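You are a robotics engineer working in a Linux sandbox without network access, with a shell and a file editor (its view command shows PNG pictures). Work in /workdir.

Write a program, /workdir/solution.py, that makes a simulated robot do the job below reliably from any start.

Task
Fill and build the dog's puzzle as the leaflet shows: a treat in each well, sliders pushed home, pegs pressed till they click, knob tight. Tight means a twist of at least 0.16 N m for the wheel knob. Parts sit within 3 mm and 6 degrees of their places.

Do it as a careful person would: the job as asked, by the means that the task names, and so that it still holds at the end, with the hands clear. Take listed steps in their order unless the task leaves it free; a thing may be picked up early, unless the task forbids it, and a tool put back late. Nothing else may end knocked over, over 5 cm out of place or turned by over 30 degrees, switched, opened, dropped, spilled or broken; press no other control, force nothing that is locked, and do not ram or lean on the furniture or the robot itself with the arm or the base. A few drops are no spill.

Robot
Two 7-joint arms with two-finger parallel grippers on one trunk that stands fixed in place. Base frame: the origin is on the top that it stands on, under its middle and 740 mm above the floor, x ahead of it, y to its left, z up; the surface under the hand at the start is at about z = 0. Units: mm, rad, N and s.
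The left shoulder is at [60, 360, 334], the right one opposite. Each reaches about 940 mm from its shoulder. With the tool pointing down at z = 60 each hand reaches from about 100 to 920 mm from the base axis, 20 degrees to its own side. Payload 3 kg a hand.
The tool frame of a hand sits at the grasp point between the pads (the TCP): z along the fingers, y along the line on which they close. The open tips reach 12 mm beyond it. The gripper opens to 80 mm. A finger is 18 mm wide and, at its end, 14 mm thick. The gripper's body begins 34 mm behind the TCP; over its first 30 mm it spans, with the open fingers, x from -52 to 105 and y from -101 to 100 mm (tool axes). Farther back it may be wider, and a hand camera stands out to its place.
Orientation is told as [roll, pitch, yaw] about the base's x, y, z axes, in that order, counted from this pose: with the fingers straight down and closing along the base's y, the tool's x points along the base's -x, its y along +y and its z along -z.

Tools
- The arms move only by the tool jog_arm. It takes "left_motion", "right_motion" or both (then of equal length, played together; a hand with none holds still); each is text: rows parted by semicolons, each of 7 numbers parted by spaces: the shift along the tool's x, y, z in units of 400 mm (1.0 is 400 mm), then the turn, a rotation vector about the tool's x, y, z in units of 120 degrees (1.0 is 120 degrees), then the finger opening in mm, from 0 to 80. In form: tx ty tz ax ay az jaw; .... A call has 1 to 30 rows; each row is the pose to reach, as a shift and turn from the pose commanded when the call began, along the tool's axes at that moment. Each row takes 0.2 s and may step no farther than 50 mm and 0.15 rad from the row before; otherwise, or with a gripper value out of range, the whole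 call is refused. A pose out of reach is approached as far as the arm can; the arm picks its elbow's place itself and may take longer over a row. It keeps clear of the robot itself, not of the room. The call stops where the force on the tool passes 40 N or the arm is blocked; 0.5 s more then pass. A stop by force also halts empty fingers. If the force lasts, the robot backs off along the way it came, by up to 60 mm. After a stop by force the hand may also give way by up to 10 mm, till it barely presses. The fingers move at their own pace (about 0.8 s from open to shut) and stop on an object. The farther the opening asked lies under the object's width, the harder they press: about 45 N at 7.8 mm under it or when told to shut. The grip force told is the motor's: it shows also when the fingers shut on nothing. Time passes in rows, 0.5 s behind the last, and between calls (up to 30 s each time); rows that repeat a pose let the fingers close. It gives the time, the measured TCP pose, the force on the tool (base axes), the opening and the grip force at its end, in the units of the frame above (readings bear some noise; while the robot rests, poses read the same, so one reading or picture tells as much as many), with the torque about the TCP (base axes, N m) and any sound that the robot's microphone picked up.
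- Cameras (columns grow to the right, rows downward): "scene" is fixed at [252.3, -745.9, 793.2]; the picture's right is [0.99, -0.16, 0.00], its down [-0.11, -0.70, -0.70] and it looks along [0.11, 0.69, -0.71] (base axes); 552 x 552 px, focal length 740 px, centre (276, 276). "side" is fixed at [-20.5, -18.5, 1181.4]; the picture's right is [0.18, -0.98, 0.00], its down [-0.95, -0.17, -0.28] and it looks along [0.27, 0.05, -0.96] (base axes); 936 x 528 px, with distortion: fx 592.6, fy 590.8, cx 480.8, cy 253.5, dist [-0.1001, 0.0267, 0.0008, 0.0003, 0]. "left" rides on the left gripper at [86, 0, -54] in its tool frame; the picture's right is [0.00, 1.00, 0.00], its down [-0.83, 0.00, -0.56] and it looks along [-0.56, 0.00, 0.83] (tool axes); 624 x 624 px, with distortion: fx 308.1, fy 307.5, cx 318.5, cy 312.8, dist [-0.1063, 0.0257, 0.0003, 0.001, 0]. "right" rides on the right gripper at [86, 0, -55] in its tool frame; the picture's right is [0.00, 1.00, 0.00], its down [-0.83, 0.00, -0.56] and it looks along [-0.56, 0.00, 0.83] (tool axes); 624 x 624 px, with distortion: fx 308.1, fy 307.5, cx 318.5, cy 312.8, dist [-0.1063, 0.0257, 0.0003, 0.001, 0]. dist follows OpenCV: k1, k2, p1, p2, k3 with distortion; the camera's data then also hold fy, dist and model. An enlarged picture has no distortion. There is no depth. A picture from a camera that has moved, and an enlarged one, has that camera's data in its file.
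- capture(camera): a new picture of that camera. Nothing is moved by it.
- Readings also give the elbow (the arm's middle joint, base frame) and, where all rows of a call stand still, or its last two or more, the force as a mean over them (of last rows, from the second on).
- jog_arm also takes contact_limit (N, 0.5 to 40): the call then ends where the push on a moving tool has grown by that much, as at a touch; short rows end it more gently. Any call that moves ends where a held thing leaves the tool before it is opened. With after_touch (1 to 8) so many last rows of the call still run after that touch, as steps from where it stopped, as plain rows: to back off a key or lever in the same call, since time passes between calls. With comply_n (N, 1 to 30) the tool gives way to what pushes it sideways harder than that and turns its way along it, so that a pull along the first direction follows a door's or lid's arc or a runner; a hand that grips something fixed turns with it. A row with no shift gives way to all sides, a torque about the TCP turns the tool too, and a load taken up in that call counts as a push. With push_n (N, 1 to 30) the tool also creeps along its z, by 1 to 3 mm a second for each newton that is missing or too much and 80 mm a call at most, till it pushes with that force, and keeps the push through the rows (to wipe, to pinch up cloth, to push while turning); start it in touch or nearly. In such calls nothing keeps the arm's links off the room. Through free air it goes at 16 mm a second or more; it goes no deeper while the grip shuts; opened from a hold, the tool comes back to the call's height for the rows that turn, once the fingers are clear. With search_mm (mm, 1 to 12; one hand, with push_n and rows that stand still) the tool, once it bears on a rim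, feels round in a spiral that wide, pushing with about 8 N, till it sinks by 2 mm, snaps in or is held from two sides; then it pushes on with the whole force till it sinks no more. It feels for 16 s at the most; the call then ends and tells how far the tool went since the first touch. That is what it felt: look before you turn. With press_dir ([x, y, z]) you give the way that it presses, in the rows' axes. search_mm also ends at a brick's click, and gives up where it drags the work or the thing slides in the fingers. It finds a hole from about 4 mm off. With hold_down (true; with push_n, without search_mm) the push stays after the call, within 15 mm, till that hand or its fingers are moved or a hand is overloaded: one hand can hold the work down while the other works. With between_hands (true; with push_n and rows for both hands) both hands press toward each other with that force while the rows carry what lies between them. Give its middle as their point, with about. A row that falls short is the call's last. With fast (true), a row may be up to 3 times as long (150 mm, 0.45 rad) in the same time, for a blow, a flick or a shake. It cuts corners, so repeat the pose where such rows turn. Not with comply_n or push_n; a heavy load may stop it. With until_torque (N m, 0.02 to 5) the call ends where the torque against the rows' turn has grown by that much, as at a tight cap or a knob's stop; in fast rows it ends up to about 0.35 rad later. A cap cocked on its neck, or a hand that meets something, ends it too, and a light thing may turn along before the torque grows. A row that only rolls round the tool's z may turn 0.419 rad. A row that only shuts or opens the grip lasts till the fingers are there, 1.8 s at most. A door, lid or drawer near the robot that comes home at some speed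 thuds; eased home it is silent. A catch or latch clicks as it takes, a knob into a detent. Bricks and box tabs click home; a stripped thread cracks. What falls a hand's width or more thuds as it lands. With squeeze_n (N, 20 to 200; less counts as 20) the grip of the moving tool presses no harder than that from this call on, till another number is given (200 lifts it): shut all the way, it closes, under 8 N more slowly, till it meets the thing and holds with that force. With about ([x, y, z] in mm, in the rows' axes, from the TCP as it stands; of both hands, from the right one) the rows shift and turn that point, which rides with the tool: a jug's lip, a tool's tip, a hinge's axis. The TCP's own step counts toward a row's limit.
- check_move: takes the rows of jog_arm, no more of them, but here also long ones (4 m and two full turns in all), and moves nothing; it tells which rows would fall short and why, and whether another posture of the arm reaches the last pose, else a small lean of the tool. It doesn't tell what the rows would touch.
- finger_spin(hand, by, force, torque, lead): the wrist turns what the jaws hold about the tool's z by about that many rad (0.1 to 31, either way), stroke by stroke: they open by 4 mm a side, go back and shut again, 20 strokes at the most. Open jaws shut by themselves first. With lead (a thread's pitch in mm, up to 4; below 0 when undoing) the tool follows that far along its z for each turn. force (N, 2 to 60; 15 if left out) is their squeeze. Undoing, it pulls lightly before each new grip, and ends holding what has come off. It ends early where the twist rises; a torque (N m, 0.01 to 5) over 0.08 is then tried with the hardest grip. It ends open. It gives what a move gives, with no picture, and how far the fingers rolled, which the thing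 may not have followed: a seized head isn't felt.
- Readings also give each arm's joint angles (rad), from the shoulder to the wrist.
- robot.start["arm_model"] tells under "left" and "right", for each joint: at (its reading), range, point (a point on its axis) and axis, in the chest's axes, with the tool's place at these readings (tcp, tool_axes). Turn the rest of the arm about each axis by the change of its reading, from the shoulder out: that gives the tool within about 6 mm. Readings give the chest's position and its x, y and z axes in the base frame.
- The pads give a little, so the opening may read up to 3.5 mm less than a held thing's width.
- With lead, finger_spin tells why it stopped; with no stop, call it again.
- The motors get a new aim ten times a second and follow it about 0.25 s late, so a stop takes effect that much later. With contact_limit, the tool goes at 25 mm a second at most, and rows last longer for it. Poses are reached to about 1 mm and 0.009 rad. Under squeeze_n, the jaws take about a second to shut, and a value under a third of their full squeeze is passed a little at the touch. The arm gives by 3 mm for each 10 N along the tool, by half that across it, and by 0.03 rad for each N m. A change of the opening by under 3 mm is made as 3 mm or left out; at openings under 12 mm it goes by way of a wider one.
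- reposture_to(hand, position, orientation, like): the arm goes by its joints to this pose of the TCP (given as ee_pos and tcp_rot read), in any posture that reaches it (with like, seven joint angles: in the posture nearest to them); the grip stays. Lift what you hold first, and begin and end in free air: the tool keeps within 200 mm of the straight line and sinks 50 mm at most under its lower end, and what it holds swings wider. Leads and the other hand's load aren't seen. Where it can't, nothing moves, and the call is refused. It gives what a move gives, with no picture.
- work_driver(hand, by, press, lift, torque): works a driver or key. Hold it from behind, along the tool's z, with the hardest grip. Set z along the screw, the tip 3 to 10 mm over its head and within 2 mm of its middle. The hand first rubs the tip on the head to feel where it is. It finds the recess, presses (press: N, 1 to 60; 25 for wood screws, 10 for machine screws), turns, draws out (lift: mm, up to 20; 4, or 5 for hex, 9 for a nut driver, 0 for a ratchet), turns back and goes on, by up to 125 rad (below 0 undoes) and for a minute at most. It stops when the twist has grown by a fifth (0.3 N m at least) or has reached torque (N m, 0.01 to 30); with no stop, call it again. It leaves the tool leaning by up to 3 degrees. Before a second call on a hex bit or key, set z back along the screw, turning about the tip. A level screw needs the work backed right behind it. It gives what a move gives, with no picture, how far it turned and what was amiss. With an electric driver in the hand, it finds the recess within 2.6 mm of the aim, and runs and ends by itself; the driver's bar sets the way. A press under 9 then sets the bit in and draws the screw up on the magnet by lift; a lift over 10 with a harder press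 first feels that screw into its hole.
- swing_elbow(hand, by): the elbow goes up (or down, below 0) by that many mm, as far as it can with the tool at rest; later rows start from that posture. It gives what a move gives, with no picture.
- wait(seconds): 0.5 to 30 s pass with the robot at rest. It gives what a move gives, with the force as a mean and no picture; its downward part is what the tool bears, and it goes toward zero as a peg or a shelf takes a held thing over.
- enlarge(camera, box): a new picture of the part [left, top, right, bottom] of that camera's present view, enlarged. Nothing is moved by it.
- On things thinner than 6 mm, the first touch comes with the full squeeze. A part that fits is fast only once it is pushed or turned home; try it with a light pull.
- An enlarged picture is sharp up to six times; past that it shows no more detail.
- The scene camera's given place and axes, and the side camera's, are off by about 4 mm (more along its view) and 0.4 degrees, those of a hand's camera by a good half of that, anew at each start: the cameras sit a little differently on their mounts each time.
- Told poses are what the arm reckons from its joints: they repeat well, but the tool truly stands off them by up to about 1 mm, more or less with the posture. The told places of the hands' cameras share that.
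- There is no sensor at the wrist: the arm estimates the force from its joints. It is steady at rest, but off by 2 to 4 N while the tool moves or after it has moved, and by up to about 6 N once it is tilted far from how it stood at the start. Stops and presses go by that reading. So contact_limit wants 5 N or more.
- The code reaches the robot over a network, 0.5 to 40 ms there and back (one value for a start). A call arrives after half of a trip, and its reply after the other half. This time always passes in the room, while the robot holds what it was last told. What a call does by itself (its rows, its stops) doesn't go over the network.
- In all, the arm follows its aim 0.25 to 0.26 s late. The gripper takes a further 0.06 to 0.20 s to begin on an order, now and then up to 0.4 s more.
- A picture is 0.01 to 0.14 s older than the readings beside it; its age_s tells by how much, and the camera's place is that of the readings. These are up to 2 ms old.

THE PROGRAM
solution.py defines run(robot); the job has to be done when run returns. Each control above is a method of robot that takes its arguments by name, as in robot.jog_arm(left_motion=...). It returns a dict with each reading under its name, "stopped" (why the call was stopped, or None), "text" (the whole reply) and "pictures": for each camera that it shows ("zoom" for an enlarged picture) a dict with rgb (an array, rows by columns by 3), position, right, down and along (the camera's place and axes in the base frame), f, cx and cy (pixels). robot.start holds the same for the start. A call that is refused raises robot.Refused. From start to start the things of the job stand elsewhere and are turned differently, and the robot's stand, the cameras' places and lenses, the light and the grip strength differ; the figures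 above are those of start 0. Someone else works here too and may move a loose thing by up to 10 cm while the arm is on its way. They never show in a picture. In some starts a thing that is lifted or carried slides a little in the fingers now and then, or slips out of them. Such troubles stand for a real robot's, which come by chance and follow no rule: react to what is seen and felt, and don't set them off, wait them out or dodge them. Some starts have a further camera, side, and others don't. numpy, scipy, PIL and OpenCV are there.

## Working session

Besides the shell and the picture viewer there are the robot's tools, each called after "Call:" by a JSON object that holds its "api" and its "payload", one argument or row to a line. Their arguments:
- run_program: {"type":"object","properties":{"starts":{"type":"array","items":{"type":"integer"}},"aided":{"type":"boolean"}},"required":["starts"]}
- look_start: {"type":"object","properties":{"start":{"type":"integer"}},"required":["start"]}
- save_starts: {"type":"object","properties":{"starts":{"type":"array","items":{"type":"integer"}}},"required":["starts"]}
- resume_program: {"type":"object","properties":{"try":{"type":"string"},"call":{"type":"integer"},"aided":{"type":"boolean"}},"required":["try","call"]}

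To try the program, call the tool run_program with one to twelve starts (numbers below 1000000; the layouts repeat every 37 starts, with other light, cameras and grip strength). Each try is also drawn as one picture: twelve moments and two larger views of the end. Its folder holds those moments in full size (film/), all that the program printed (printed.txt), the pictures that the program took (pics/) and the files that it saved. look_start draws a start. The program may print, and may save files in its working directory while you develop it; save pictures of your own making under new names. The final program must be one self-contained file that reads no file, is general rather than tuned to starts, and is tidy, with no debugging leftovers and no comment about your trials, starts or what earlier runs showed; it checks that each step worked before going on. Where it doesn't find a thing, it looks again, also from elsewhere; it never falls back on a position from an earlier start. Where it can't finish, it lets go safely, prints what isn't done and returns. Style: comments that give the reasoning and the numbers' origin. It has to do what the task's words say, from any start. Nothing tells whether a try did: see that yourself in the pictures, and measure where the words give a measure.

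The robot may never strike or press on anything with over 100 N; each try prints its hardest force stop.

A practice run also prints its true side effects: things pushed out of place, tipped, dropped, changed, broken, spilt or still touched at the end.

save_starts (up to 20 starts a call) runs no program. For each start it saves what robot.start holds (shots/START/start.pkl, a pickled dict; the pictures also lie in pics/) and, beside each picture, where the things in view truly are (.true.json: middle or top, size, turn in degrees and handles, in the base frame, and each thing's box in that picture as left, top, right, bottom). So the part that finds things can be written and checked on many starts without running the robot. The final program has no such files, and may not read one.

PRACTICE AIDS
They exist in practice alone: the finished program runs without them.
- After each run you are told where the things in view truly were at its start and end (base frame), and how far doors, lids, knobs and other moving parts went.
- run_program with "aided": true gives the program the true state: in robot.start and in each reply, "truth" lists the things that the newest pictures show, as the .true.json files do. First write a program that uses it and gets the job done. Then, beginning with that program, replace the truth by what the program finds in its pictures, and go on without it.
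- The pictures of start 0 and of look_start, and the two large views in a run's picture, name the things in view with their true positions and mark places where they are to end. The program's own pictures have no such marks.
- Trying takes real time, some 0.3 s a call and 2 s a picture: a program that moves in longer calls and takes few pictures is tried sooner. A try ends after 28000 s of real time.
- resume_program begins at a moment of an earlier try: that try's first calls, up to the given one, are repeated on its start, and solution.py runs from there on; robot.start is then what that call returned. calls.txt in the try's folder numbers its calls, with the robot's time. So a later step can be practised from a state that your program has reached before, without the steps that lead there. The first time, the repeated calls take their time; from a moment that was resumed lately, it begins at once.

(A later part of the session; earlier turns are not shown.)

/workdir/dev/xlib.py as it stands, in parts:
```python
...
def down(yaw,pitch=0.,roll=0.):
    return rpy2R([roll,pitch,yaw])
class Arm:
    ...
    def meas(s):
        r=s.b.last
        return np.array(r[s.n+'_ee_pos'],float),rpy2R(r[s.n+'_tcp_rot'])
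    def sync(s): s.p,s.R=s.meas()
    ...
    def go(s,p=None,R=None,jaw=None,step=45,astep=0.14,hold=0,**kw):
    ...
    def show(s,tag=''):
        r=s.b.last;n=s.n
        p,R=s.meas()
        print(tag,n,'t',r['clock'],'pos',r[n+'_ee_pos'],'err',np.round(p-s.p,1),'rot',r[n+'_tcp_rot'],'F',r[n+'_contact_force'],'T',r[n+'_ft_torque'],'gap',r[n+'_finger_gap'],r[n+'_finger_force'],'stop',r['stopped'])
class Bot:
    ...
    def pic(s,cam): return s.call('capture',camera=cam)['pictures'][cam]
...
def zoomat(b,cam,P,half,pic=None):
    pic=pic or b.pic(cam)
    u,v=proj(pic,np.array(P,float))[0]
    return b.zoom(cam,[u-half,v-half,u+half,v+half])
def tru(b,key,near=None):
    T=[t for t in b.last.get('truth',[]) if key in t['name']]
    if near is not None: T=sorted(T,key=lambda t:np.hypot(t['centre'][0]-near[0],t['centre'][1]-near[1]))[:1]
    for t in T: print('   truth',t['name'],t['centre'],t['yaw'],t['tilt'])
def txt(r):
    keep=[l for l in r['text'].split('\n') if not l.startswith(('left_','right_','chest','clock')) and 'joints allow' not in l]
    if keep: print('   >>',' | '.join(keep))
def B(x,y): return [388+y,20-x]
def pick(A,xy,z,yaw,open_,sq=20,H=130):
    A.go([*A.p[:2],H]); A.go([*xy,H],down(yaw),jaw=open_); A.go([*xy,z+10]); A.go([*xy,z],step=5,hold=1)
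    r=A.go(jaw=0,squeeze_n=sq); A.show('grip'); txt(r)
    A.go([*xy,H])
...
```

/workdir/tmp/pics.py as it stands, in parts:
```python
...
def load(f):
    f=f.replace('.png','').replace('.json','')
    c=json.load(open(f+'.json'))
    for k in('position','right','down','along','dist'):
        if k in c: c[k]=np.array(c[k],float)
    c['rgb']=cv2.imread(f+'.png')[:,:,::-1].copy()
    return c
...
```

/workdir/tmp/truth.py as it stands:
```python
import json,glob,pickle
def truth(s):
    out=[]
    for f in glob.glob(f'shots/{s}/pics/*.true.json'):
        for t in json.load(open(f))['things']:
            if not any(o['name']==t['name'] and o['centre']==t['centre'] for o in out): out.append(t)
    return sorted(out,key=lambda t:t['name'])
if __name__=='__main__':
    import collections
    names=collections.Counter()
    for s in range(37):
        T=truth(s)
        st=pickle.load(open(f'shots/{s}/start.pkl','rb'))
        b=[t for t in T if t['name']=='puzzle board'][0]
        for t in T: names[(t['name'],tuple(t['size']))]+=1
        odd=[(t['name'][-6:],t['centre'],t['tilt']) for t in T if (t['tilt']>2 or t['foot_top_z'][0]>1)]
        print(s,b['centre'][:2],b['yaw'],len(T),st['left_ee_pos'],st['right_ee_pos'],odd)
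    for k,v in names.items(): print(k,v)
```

View /workdir/tmp/m1.png

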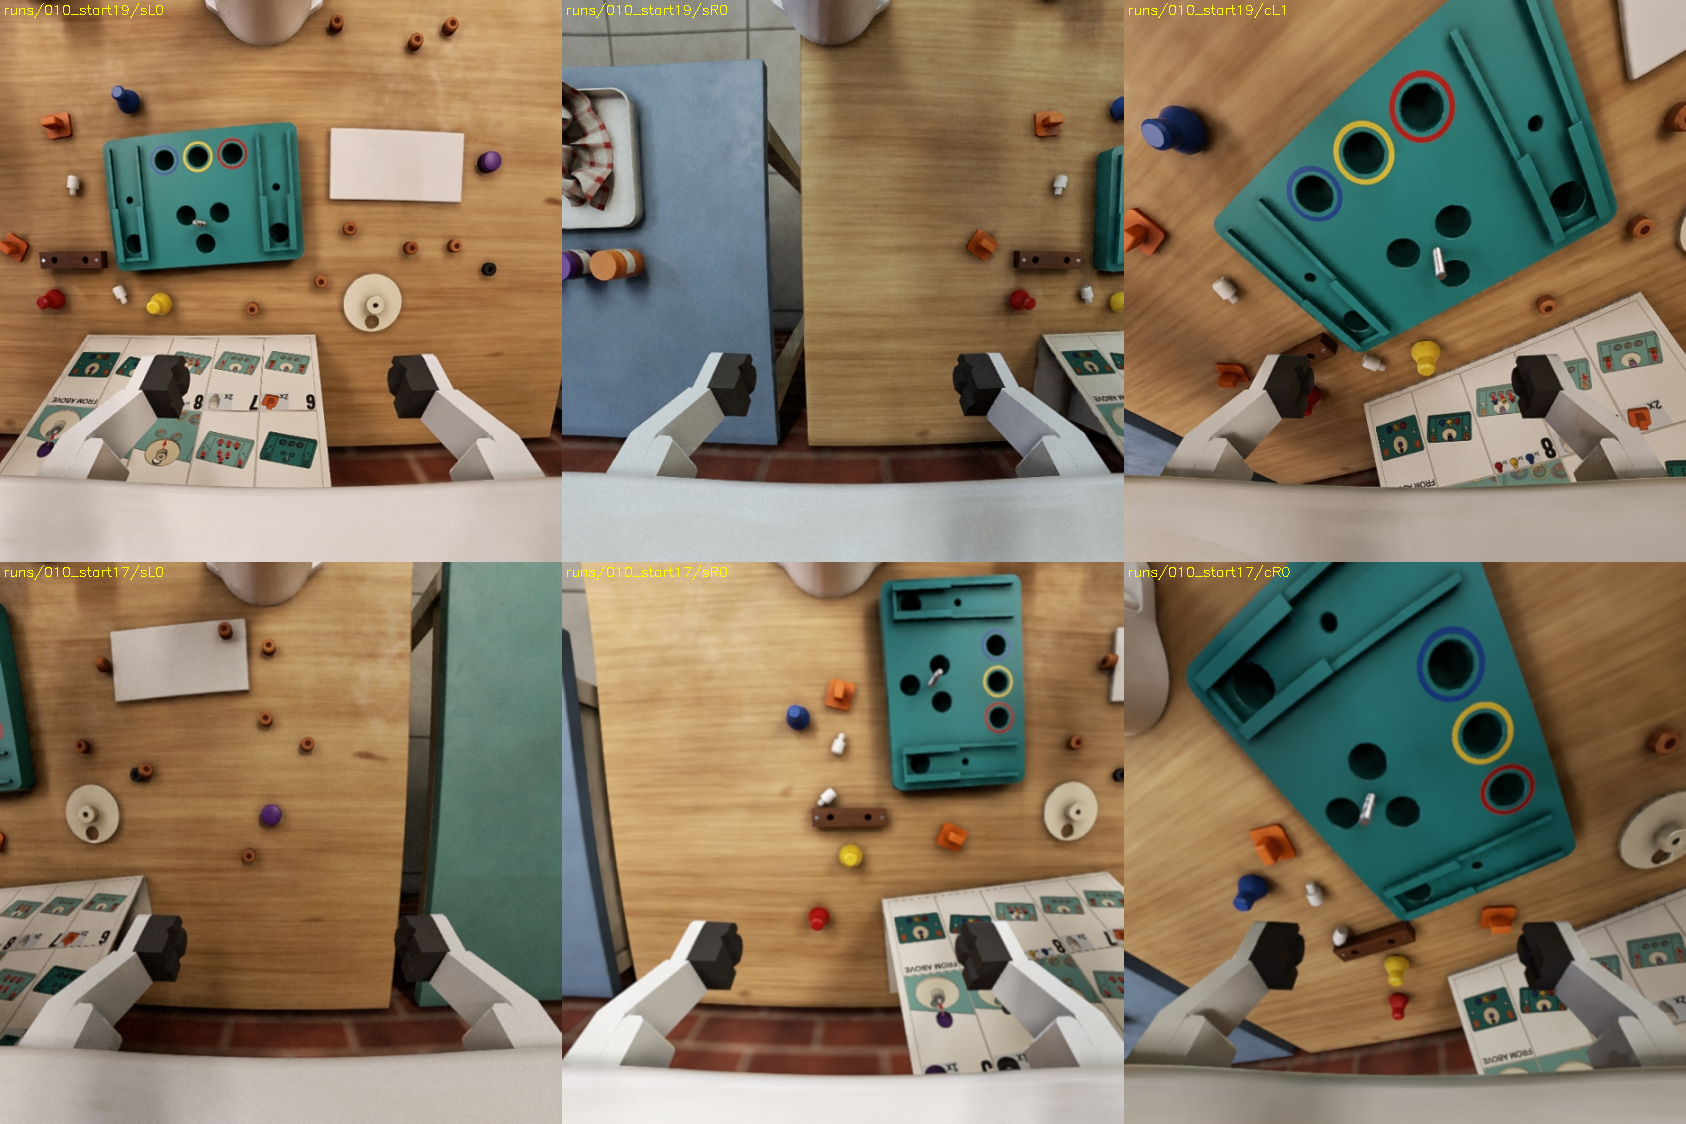

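Call:
{"api": "save_starts", "payload": {
  "starts": [37,74,111]
}}

```text
shots/37: start.pkl, pics/000_scene.true.json, pics/000_right.true.json, pics/000_left.true.json, pics/000_side.true.json
shots/74: start.pkl, pics/000_scene.true.json, pics/000_right.true.json, pics/000_left.true.json, pics/000_side.true.json
shots/111: start.pkl, pics/000_scene.true.json, pics/000_right.true.json, pics/000_left.true.json, pics/000_side.true.json
```

```bash
cd /workdir; python3 -c "
import pickle
for s in (0,37,74,111):
    st=pickle.load(open(f'shots/{s}/start.pkl','rb')); print(s,st['pictures']['scene']['position'],st['left_ee_pos'],list(st['pictures']))
import sys; sys.path.insert(0,'tmp')
from truth import truth
for s in (37,74): print([(t['name'][-6:],t['centre'][:2],t['yaw']) for t in truth(s)][:8])
"
```

```text
0 [ 252.3 -745.9  793.2] [515.4, 386.5, 272.7] ['scene', 'right', 'left', 'side']
37 [ 144.4 -775.3  739.8] [581.9, 369.0, 319.4] ['scene', 'right', 'left', 'side']
74 [ 213.8 -774.8  749.8] [552.8, 425.7, 250.4] ['scene', 'right', 'left', 'side']
111 [ 125.9 -797.9  698.2] [542.9, 395.7, 293.0] ['scene', 'right', 'left', 'side']
[('e cone', [296.0, -319.0], 71.0), (' board', [388.0, 20.0], -90.0), ('slider', [537.0, -69.0], -169.0), ('slider', [378.0, -194.0], 78.0), ('d cone', [555.0, -332.0], 95.0), (' treat', [565.0, 263.0], 44.0), (' treat', [369.0, 200.0], -3.0), (' treat', [570.0, 72.0], 163.0)]
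[('e cone', [296.0, -319.0], 71.0), (' board', [388.0, 20.0], -90.0), ('slider', [537.0, -69.0], -169.0), ('slider', [378.0, -194.0], 78.0), ('d cone', [554.0, -333.0], 95.0), (' treat', [565.0, 262.0], 44.0), (' treat', [369.0, 200.0], -3.0), (' treat', [570.0, 71.0], 163.0)]
```

```bash
cd /workdir; cat > dev/x1.py <<'E'
import sys
def exact(A,p,R=None):
    p=np.array(p,float); A.go(p,R)
    for k in range(2):
        A.sync(); 
        if np.linalg.norm(A.p-p)<0.35: break
        A.go(p,R)
    A.p=p.copy()
    if R is not None: A.R=R
def peg(b,lean):
    A=b.R; rad=math.radians
    A.go([300,-259,150],down(0)); b.pic('right'); tru(b,'peg')
    t=min((t for t in b.last['truth'] if 'peg' in t['name']),key=lambda t:abs(t['centre'][1]+259)); print(t)
    sh=np.array([0.71,-0.70]); H=np.array(t['centre'][:2])-sh*6
    pick(A,H,13.3,math.atan2(-sh[1],-sh[0])-math.pi,35,30); p=b.pic('right'); zoomat(b,'right',A.p,75,p); tru(b,'peg',A.p)
    # shank points along -tool x
    Q=np.array([420,-520.])
    if lean>0:
        A.go([*Q,130],down(math.pi/2)); A.go(R=down(math.pi))   # shank +x*cos(pi) -> -x ; head to +x
    else:
        A.go([*Q,130],down(0))
    A.go([*Q,25]); A.go([*Q,13.6],step=3); A.go(jaw=30,hold=1); A.go([*Q,100]); b.pic('right'); tru(b,'peg',Q)
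    A.go(R=down(math.pi/2 if lean>0 else 0)); A.go(R=down(0)); R=down(0,rad(lean))
    z=15.5
    A.go([*Q,80],R); p=b.pic('right'); zoomat(b,'right',[*Q,9],70,p)
    A.go([*Q,25]); A.go([*Q,z],step=3); A.show('at')
    A.go(jaw=0,squeeze_n=30); A.show('grip'); P0,Rm=A.meas()
    A.go([*Q,120]);  p=b.pic('right'); zoomat(b,'right',A.p+[0,0,-6],80,p); tru(b,'peg',Q)
    sh=np.array([-1.,0,0]) if lean>0 else np.array([1.,0,0])
    tip=Rm.T@(np.array([*Q,9])+sh*22-P0); print('tip',tip,'axis',Rm.T@sh)
    R=down(math.pi/2,rad(lean-90)) if lean>0 else down(-math.pi/2,rad(lean+90))
    hole=np.array([*B(118,-8),31.])
    if lean<0:
        R=down(math.pi,rad(lean+90))
    A.go([400,-300,170],down(math.pi/2,0)); A.go(hole-R@tip+[0,0,60],R); A.show('above')
    exact(A,hole-R@tip+[0,0,6],R); p=b.pic('right'); zoomat(b,'right',hole+[0,0,12],90,p); tru(b,'peg',hole); A.show('hover')
    zoomat(b,'side',hole,45)
    r=A.go(hole-R@tip+[0,0,-9],step=1,contact_limit=6); A.show('touch'); txt(r); print('tip at',A.meas()[0]+A.meas()[1]@tip-hole); tru(b,'peg',hole)
    p=b.pic('right'); zoomat(b,'right',hole+[0,0,12],90,p)
    A.go(jaw=28,hold=2); A.go(A.p+[0,0,70]); b.pic('right'); tru(b,'peg',hole)
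    A.sync(); A.go([*hole[:2],120],down(math.pi/2),jaw=0); A.go([*hole[:2],82]);  p=b.pic('right'); zoomat(b,'right',hole+[0,0,12],90,p); tru(b,'peg',hole)
    r=A.go([*hole[:2],60],step=1.5,contact_limit=5); A.show('top'); txt(r)
    for k in range(16):
        r=A.go(A.p+[0,0,-1],hold=1); A.show('press'); txt(r)
        if b.last['right_contact_force'][2]>30 or r['stopped']: break
    A.go(A.p+[0,0,50]); b.pic('right'); tru(b,'peg',hole); tru(b,'board')
def slider(b):
    A=b.R
    pick(A,(378,-194),22,math.radians(78-90),35,40); A.sync()
    for off in (-2,-1.3,1.3,0.7,-0.7,0):
        S=B(118-off,-45)
        exact(A,[*S,64],down(0)); A.show('hover %g'%off)
        if off in(-2,0): p=b.pic('right'); zoomat(b,'right',A.p+[0,0,-20],120,p)
        r=A.go([*S,50],step=1,contact_limit=5); A.show('down'); tru(b,'slider',S)
        if A.p[2]<54: good=off
        A.go(A.p+[0,0,10]); A.sync()
    exact(A,[*B(118-good,-45),64],down(0)); r=A.go([*B(118-good,-45),50],step=1,contact_limit=5); A.show('down')
    A.go(A.p+[0,0,0.5]); z=A.p[2]
    for y in (-25,-15,0,20,40,52,56,58,59,60,61,62,63,64,65,66):
        r=A.go([*B(118-good,y),z],step=4,hold=1); A.show('slide %d'%y); txt(r); tru(b,'slider',A.p); tru(b,'board')
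        if abs(b.last['right_contact_force'][0])>6: break
    A.go(jaw=25,hold=1); A.go(A.p+[0,0,70]); A.sync(); b.pic('right'); tru(b,'slider',A.p)
def cone(b):
    A=b.R
    pick(A,(538,-207),36,0,40,25); p=b.pic('right'); zoomat(b,'right',A.p+[0,0,-15],100,p); tru(b,'yellow')
    W=B(0,-64); A.go([*W,130]); A.go([*W,74]); p=b.pic('right'); zoomat(b,'right',A.p+[0,0,-25],100,p)
    r=A.go([*W,50],step=1.5,contact_limit=5); A.show('down'); txt(r); tru(b,'yellow')
    for k in range(3):
        r=A.go(A.p+[0,0,-1.5],hold=1); A.show('press'); txt(r)
    A.go(A.p+[0,0,4]); A.go(jaw=35,hold=1); A.go(A.p+[0,0,70]); p=b.pic('right'); zoomat(b,'right',[*W,45],70,p); tru(b,'yellow')
    A.go([400,-400,300]); A=b.L
    pick(A,(369,200),15,math.pi/2,32,20); p=b.pic('left'); zoomat(b,'left',A.p,70,p); tru(b,'treat',A.p)
    Q=[470,480]
    R=down(math.pi/2,math.radians(50))
    A.go([*Q,130]); A.go([*Q,60],R); A.go([*Q,28]); r=A.go([*Q,12],step=1.5,contact_limit=5); A.show('down'); tru(b,'treat',Q)
    A.go(jaw=34,hold=1); A.go([*Q,100]); b.pic('left'); tru(b,'treat',Q)
def run(robot):
    sys.stdout=open('log.txt','w',buffering=1)
    b=Bot(robot); k=round(robot.start['left_ee_pos'][0])
    if k==515: peg(b,50)
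    if k==582: peg(b,-28)
    if k==553: slider(b)
    if k==543: cone(b)
E
sed -i "s/'stop',r\['stopped'\])/'stop',(r['stopped'] or '')[:75])/" dev/xlib.py
sed -i "s/and 'joints allow' not in l\]/and 'joints allow' not in l and 'stopped in' not in l and 'stops so' not in l]/" dev/xlib.py
cat dev/xlib.py dev/x1.py > solution.py
```

```text
(no output)
```

Call:
{"api": "run_program", "payload": {
  "starts": [0,37,74,111],
  "aided": true
}}

```text
start 0: the program crashed; ended at 5 s after 2 calls; force stops 0; side effects: none; picture: runs/013_start0/film.png
truly, at the start (base frame, mm): puzzle board middle [388.0, 20.0, 37.0], turned -90.0 degrees; round dog treat middle [565.0, 263.0, 8.0], turned 44.0 degrees; round dog treat middle [369.0, 200.0, 11.0], turned -3.0 degrees; round dog treat middle [570.0, 72.0, 8.0], turned 163.0 degrees; round dog treat middle [138.0, 262.0, 8.0], turned -97.0 degrees; round dog treat middle [184.0, 343.0, 8.0], turned -36.0 degrees; round dog treat middle [479.0, 378.0, 8.0], turned -174.0 degrees; round dog treat middle [214.0, 102.0, 8.0], turned 12.0 degrees; round dog treat middle [234.0, 54.0, 8.0], turned 79.0 degrees; window wheel middle [479.0, 261.0, 11.0], turned -86.0 degrees; wheel collar middle [575.0, 531.0, 5.0], turned -65.0 degrees; puzzle slider middle [537.0, -69.0, 14.0], turned -169.0 degrees; puzzle slider middle [378.0, -194.0, 14.0], turned 78.0 degrees; red cone middle [555.0, -332.0, 21.0], turned 95.0 degrees; yellow cone middle [538.0, -207.0, 21.0], turned 9.0 degrees; blue cone middle [296.0, -319.0, 21.0], turned 71.0 degrees
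truly, at the end (base frame, mm): puzzle board middle [388.0, 20.0, 37.0], turned -90.0 degrees; round dog treat middle [565.0, 263.0, 8.0], turned 44.0 degrees; round dog treat middle [369.0, 200.0, 11.0], turned -3.0 degrees; round dog treat middle [570.0, 72.0, 8.0], turned 163.0 degrees; round dog treat middle [138.0, 262.0, 8.0], turned -97.0 degrees; round dog treat middle [184.0, 343.0, 8.0], turned -36.0 degrees; round dog treat middle [479.0, 378.0, 8.0], turned -174.0 degrees; round dog treat middle [214.0, 102.0, 8.0], turned 12.0 degrees; round dog treat middle [234.0, 54.0, 8.0], turned 79.0 degrees; window wheel middle [479.0, 261.0, 11.0], turned -86.0 degrees; wheel collar middle [575.0, 531.0, 5.0], turned -65.0 degrees; puzzle slider middle [537.0, -69.0, 14.0], turned -169.0 degrees; puzzle slider middle [378.0, -194.0, 14.0], turned 78.0 degrees; red cone middle [555.0, -332.0, 21.0], turned 95.0 degrees; yellow cone middle [538.0, -207.0, 21.0], turned 9.0 degrees; blue cone middle [296.0, -319.0, 21.0], turned 71.0 degrees
Traceback (most recent call last):
  File "solution.py", line 178, in run
    if k==515: peg(b,50)
               ~~~^^^^^^
  File "solution.py", line 111, in peg
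    t=min((t for t in b.last['truth'] if 'peg' in t['name']),key=lambda t:abs(t['centre'][1]+259)); print(t)
ValueError: min() iterable argument is empty

start 37: the program crashed; ended at 4 s after 2 calls; force stops 0; side effects: none; picture: runs/013_start37/film.png
truly, at the start (base frame, mm): puzzle board middle [388.0, 20.0, 37.0], turned -90.0 degrees; round dog treat middle [565.0, 263.0, 8.0], turned 44.0 degrees; round dog treat middle [369.0, 200.0, 11.0], turned -3.0 degrees; round dog treat middle [570.0, 72.0, 8.0], turned 163.0 degrees; round dog treat middle [138.0, 262.0, 8.0], turned -97.0 degrees; round dog treat middle [184.0, 343.0, 8.0], turned -36.0 degrees; round dog treat middle [479.0, 378.0, 8.0], turned -174.0 degrees; round dog treat middle [214.0, 102.0, 8.0], turned 12.0 degrees; round dog treat middle [234.0, 54.0, 8.0], turned 79.0 degrees; window wheel middle [479.0, 261.0, 11.0], turned -86.0 degrees; wheel collar middle [575.0, 531.0, 5.0], turned -65.0 degrees; puzzle slider middle [537.0, -69.0, 14.0], turned -169.0 degrees; puzzle slider middle [378.0, -194.0, 14.0], turned 78.0 degrees; red cone middle [555.0, -332.0, 21.0], turned 95.0 degrees; yellow cone middle [538.0, -207.0, 21.0], turned 9.0 degrees; blue cone middle [296.0, -319.0, 21.0], turned 71.0 degrees
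truly, at the end (base frame, mm): puzzle board middle [388.0, 20.0, 37.0], turned -90.0 degrees; round dog treat middle [565.0, 263.0, 8.0], turned 44.0 degrees; round dog treat middle [369.0, 200.0, 11.0], turned -3.0 degrees; round dog treat middle [570.0, 72.0, 8.0], turned 163.0 degrees; round dog treat middle [138.0, 262.0, 8.0], turned -97.0 degrees; round dog treat middle [184.0, 343.0, 8.0], turned -36.0 degrees; round dog treat middle [479.0, 378.0, 8.0], turned -174.0 degrees; round dog treat middle [214.0, 102.0, 8.0], turned 12.0 degrees; round dog treat middle [234.0, 54.0, 8.0], turned 79.0 degrees; window wheel middle [479.0, 261.0, 11.0], turned -86.0 degrees; wheel collar middle [575.0, 531.0, 5.0], turned -65.0 degrees; puzzle slider middle [537.0, -69.0, 14.0], turned -169.0 degrees; puzzle slider middle [378.0, -194.0, 14.0], turned 78.0 degrees; red cone middle [555.0, -332.0, 21.0], turned 95.0 degrees; yellow cone middle [538.0, -207.0, 21.0], turned 9.0 degrees; blue cone middle [296.0, -319.0, 21.0], turned 71.0 degrees
Traceback (most recent call last):
  File "solution.py", line 179, in run
    if k==582: peg(b,-28)
               ~~~^^^^^^^
  File "solution.py", line 111, in peg
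    t=min((t for t in b.last['truth'] if 'peg' in t['name']),key=lambda t:abs(t['centre'][1]+259)); print(t)
ValueError: min() iterable argument is empty

start 74: the program ran to its end; ended at 51 s after 50 calls; force stops 0; side effects: none; picture: runs/013_start74/film.png
truly, at the start (base frame, mm): puzzle board middle [388.0, 20.0, 37.0], turned -90.0 degrees; round dog treat middle [565.0, 262.0, 8.0], turned 44.0 degrees; round dog treat middle [369.0, 200.0, 11.0], turned -3.0 degrees; round dog treat middle [570.0, 71.0, 8.0], turned 163.0 degrees; round dog treat middle [139.0, 262.0, 8.0], turned -97.0 degrees; round dog treat middle [184.0, 343.0, 8.0], turned -36.0 degrees; round dog treat middle [479.0, 378.0, 8.0], turned -174.0 degrees; round dog treat middle [214.0, 102.0, 8.0], turned 12.0 degrees; round dog treat middle [234.0, 54.0, 8.0], turned 79.0 degrees; window wheel middle [479.0, 261.0, 11.0], turned -86.0 degrees; wheel collar middle [576.0, 531.0, 5.0], turned -65.0 degrees; puzzle slider middle [537.0, -69.0, 14.0], turned -169.0 degrees; puzzle slider middle [378.0, -194.0, 14.0], turned 78.0 degrees; red cone middle [554.0, -333.0, 21.0], turned 95.0 degrees; yellow cone middle [538.0, -207.0, 21.0], turned 9.0 degrees; blue cone middle [296.0, -319.0, 21.0], turned 71.0 degrees
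truly, at the end (base frame, mm): puzzle board middle [397.0, 20.0, 37.0], turned -87.0 degrees; round dog treat middle [565.0, 262.0, 8.0], turned 44.0 degrees; round dog treat middle [369.0, 200.0, 11.0], turned -3.0 degrees; round dog treat middle [570.0, 71.0, 8.0], turned 163.0 degrees; round dog treat middle [139.0, 262.0, 8.0], turned -97.0 degrees; round dog treat middle [184.0, 343.0, 8.0], turned -36.0 degrees; round dog treat middle [479.0, 378.0, 8.0], turned -174.0 degrees; round dog treat middle [214.0, 102.0, 8.0], turned 12.0 degrees; round dog treat middle [234.0, 54.0, 8.0], turned 79.0 degrees; window wheel middle [479.0, 261.0, 11.0], turned -86.0 degrees; wheel collar middle [576.0, 531.0, 5.0], turned -65.0 degrees; puzzle slider middle [537.0, -69.0, 14.0], turned -169.0 degrees; puzzle slider middle [385.0, -98.0, 48.0], turned 90.0 degrees; red cone middle [554.0, -333.0, 21.0], turned 95.0 degrees; yellow cone middle [538.0, -207.0, 21.0], turned 9.0 degrees; blue cone middle [296.0, -319.0, 21.0], turned 71.0 degrees

start 111: the program ran to its end; ended at 42 s after 37 calls; force stops 0; side effects: none; picture: runs/013_start111/film.png
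truly, at the start (base frame, mm): puzzle board middle [388.0, 20.0, 37.0], turned -90.0 degrees; round dog treat middle [565.0, 263.0, 8.0], turned 44.0 degrees; round dog treat middle [369.0, 200.0, 11.0], turned -3.0 degrees; round dog treat middle [570.0, 72.0, 8.0], turned 163.0 degrees; round dog treat middle [138.0, 262.0, 8.0], turned -97.0 degrees; round dog treat middle [184.0, 343.0, 8.0], turned -36.0 degrees; round dog treat middle [479.0, 378.0, 8.0], turned -174.0 degrees; round dog treat middle [214.0, 102.0, 8.0], turned 12.0 degrees; round dog treat middle [234.0, 54.0, 8.0], turned 79.0 degrees; window wheel middle [479.0, 261.0, 11.0], turned -86.0 degrees; wheel collar middle [575.0, 531.0, 5.0], turned -65.0 degrees; puzzle slider middle [537.0, -69.0, 14.0], turned -169.0 degrees; puzzle slider middle [378.0, -194.0, 14.0], turned 78.0 degrees; red cone middle [555.0, -332.0, 21.0], turned 95.0 degrees; yellow cone middle [538.0, -207.0, 21.0], turned 9.0 degrees; blue cone middle [296.0, -319.0, 21.0], turned 71.0 degrees
truly, at the end (base frame, mm): puzzle board middle [388.0, 20.0, 37.0], turned -90.0 degrees; round dog treat middle [565.0, 263.0, 8.0], turned 44.0 degrees; round dog treat middle [471.0, 488.0, 8.0], turned -38.0 degrees; round dog treat middle [570.0, 72.0, 8.0], turned 163.0 degrees; round dog treat middle [138.0, 262.0, 8.0], turned -97.0 degrees; round dog treat middle [184.0, 343.0, 8.0], turned -36.0 degrees; round dog treat middle [479.0, 378.0, 8.0], turned -174.0 degrees; round dog treat middle [214.0, 102.0, 8.0], turned 12.0 degrees; round dog treat middle [234.0, 54.0, 8.0], turned 79.0 degrees; window wheel middle [479.0, 261.0, 11.0], turned -86.0 degrees; wheel collar middle [575.0, 531.0, 5.0], turned -65.0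 degrees; puzzle slider middle [537.0, -69.0, 14.0], turned -169.0 degrees; puzzle slider middle [378.0, -194.0, 14.0], turned 78.0 degrees; red cone middle [555.0, -332.0, 21.0], turned 95.0 degrees; yellow cone middle [325.0, 20.0, 45.0], turned 9.0 degrees; blue cone middle [296.0, -319.0, 21.0], turned 71.0 degrees
```

```bash
cd /workdir; for s in 0 37 74 111; do echo == $s; sed 's/rot \[[^]]*\]//; s/T \[[^]]*\]//; s/err \[[^]]*\]//; s/truth puzzle//; s/right t [0-9.]*//; s/stopped in row//; s/(right hand): the force on the tool//; s/ truth//' runs/012_start$s/log.txt | tr -s ' ' | tr -d ',' | awk '/^ /{printf "%s",$0;next}{printf "\n%s",$0}' | cut -c1-220; done
```

```text
== 0
== 37
== 74
== 111sed: can't read runs/012_start0/log.txt: No such file or directory
sed: can't read runs/012_start37/log.txt: No such file or directory
sed: can't read runs/012_start74/log.txt: No such file or directory
sed: can't read runs/012_start111/log.txt: No such file or directory
```

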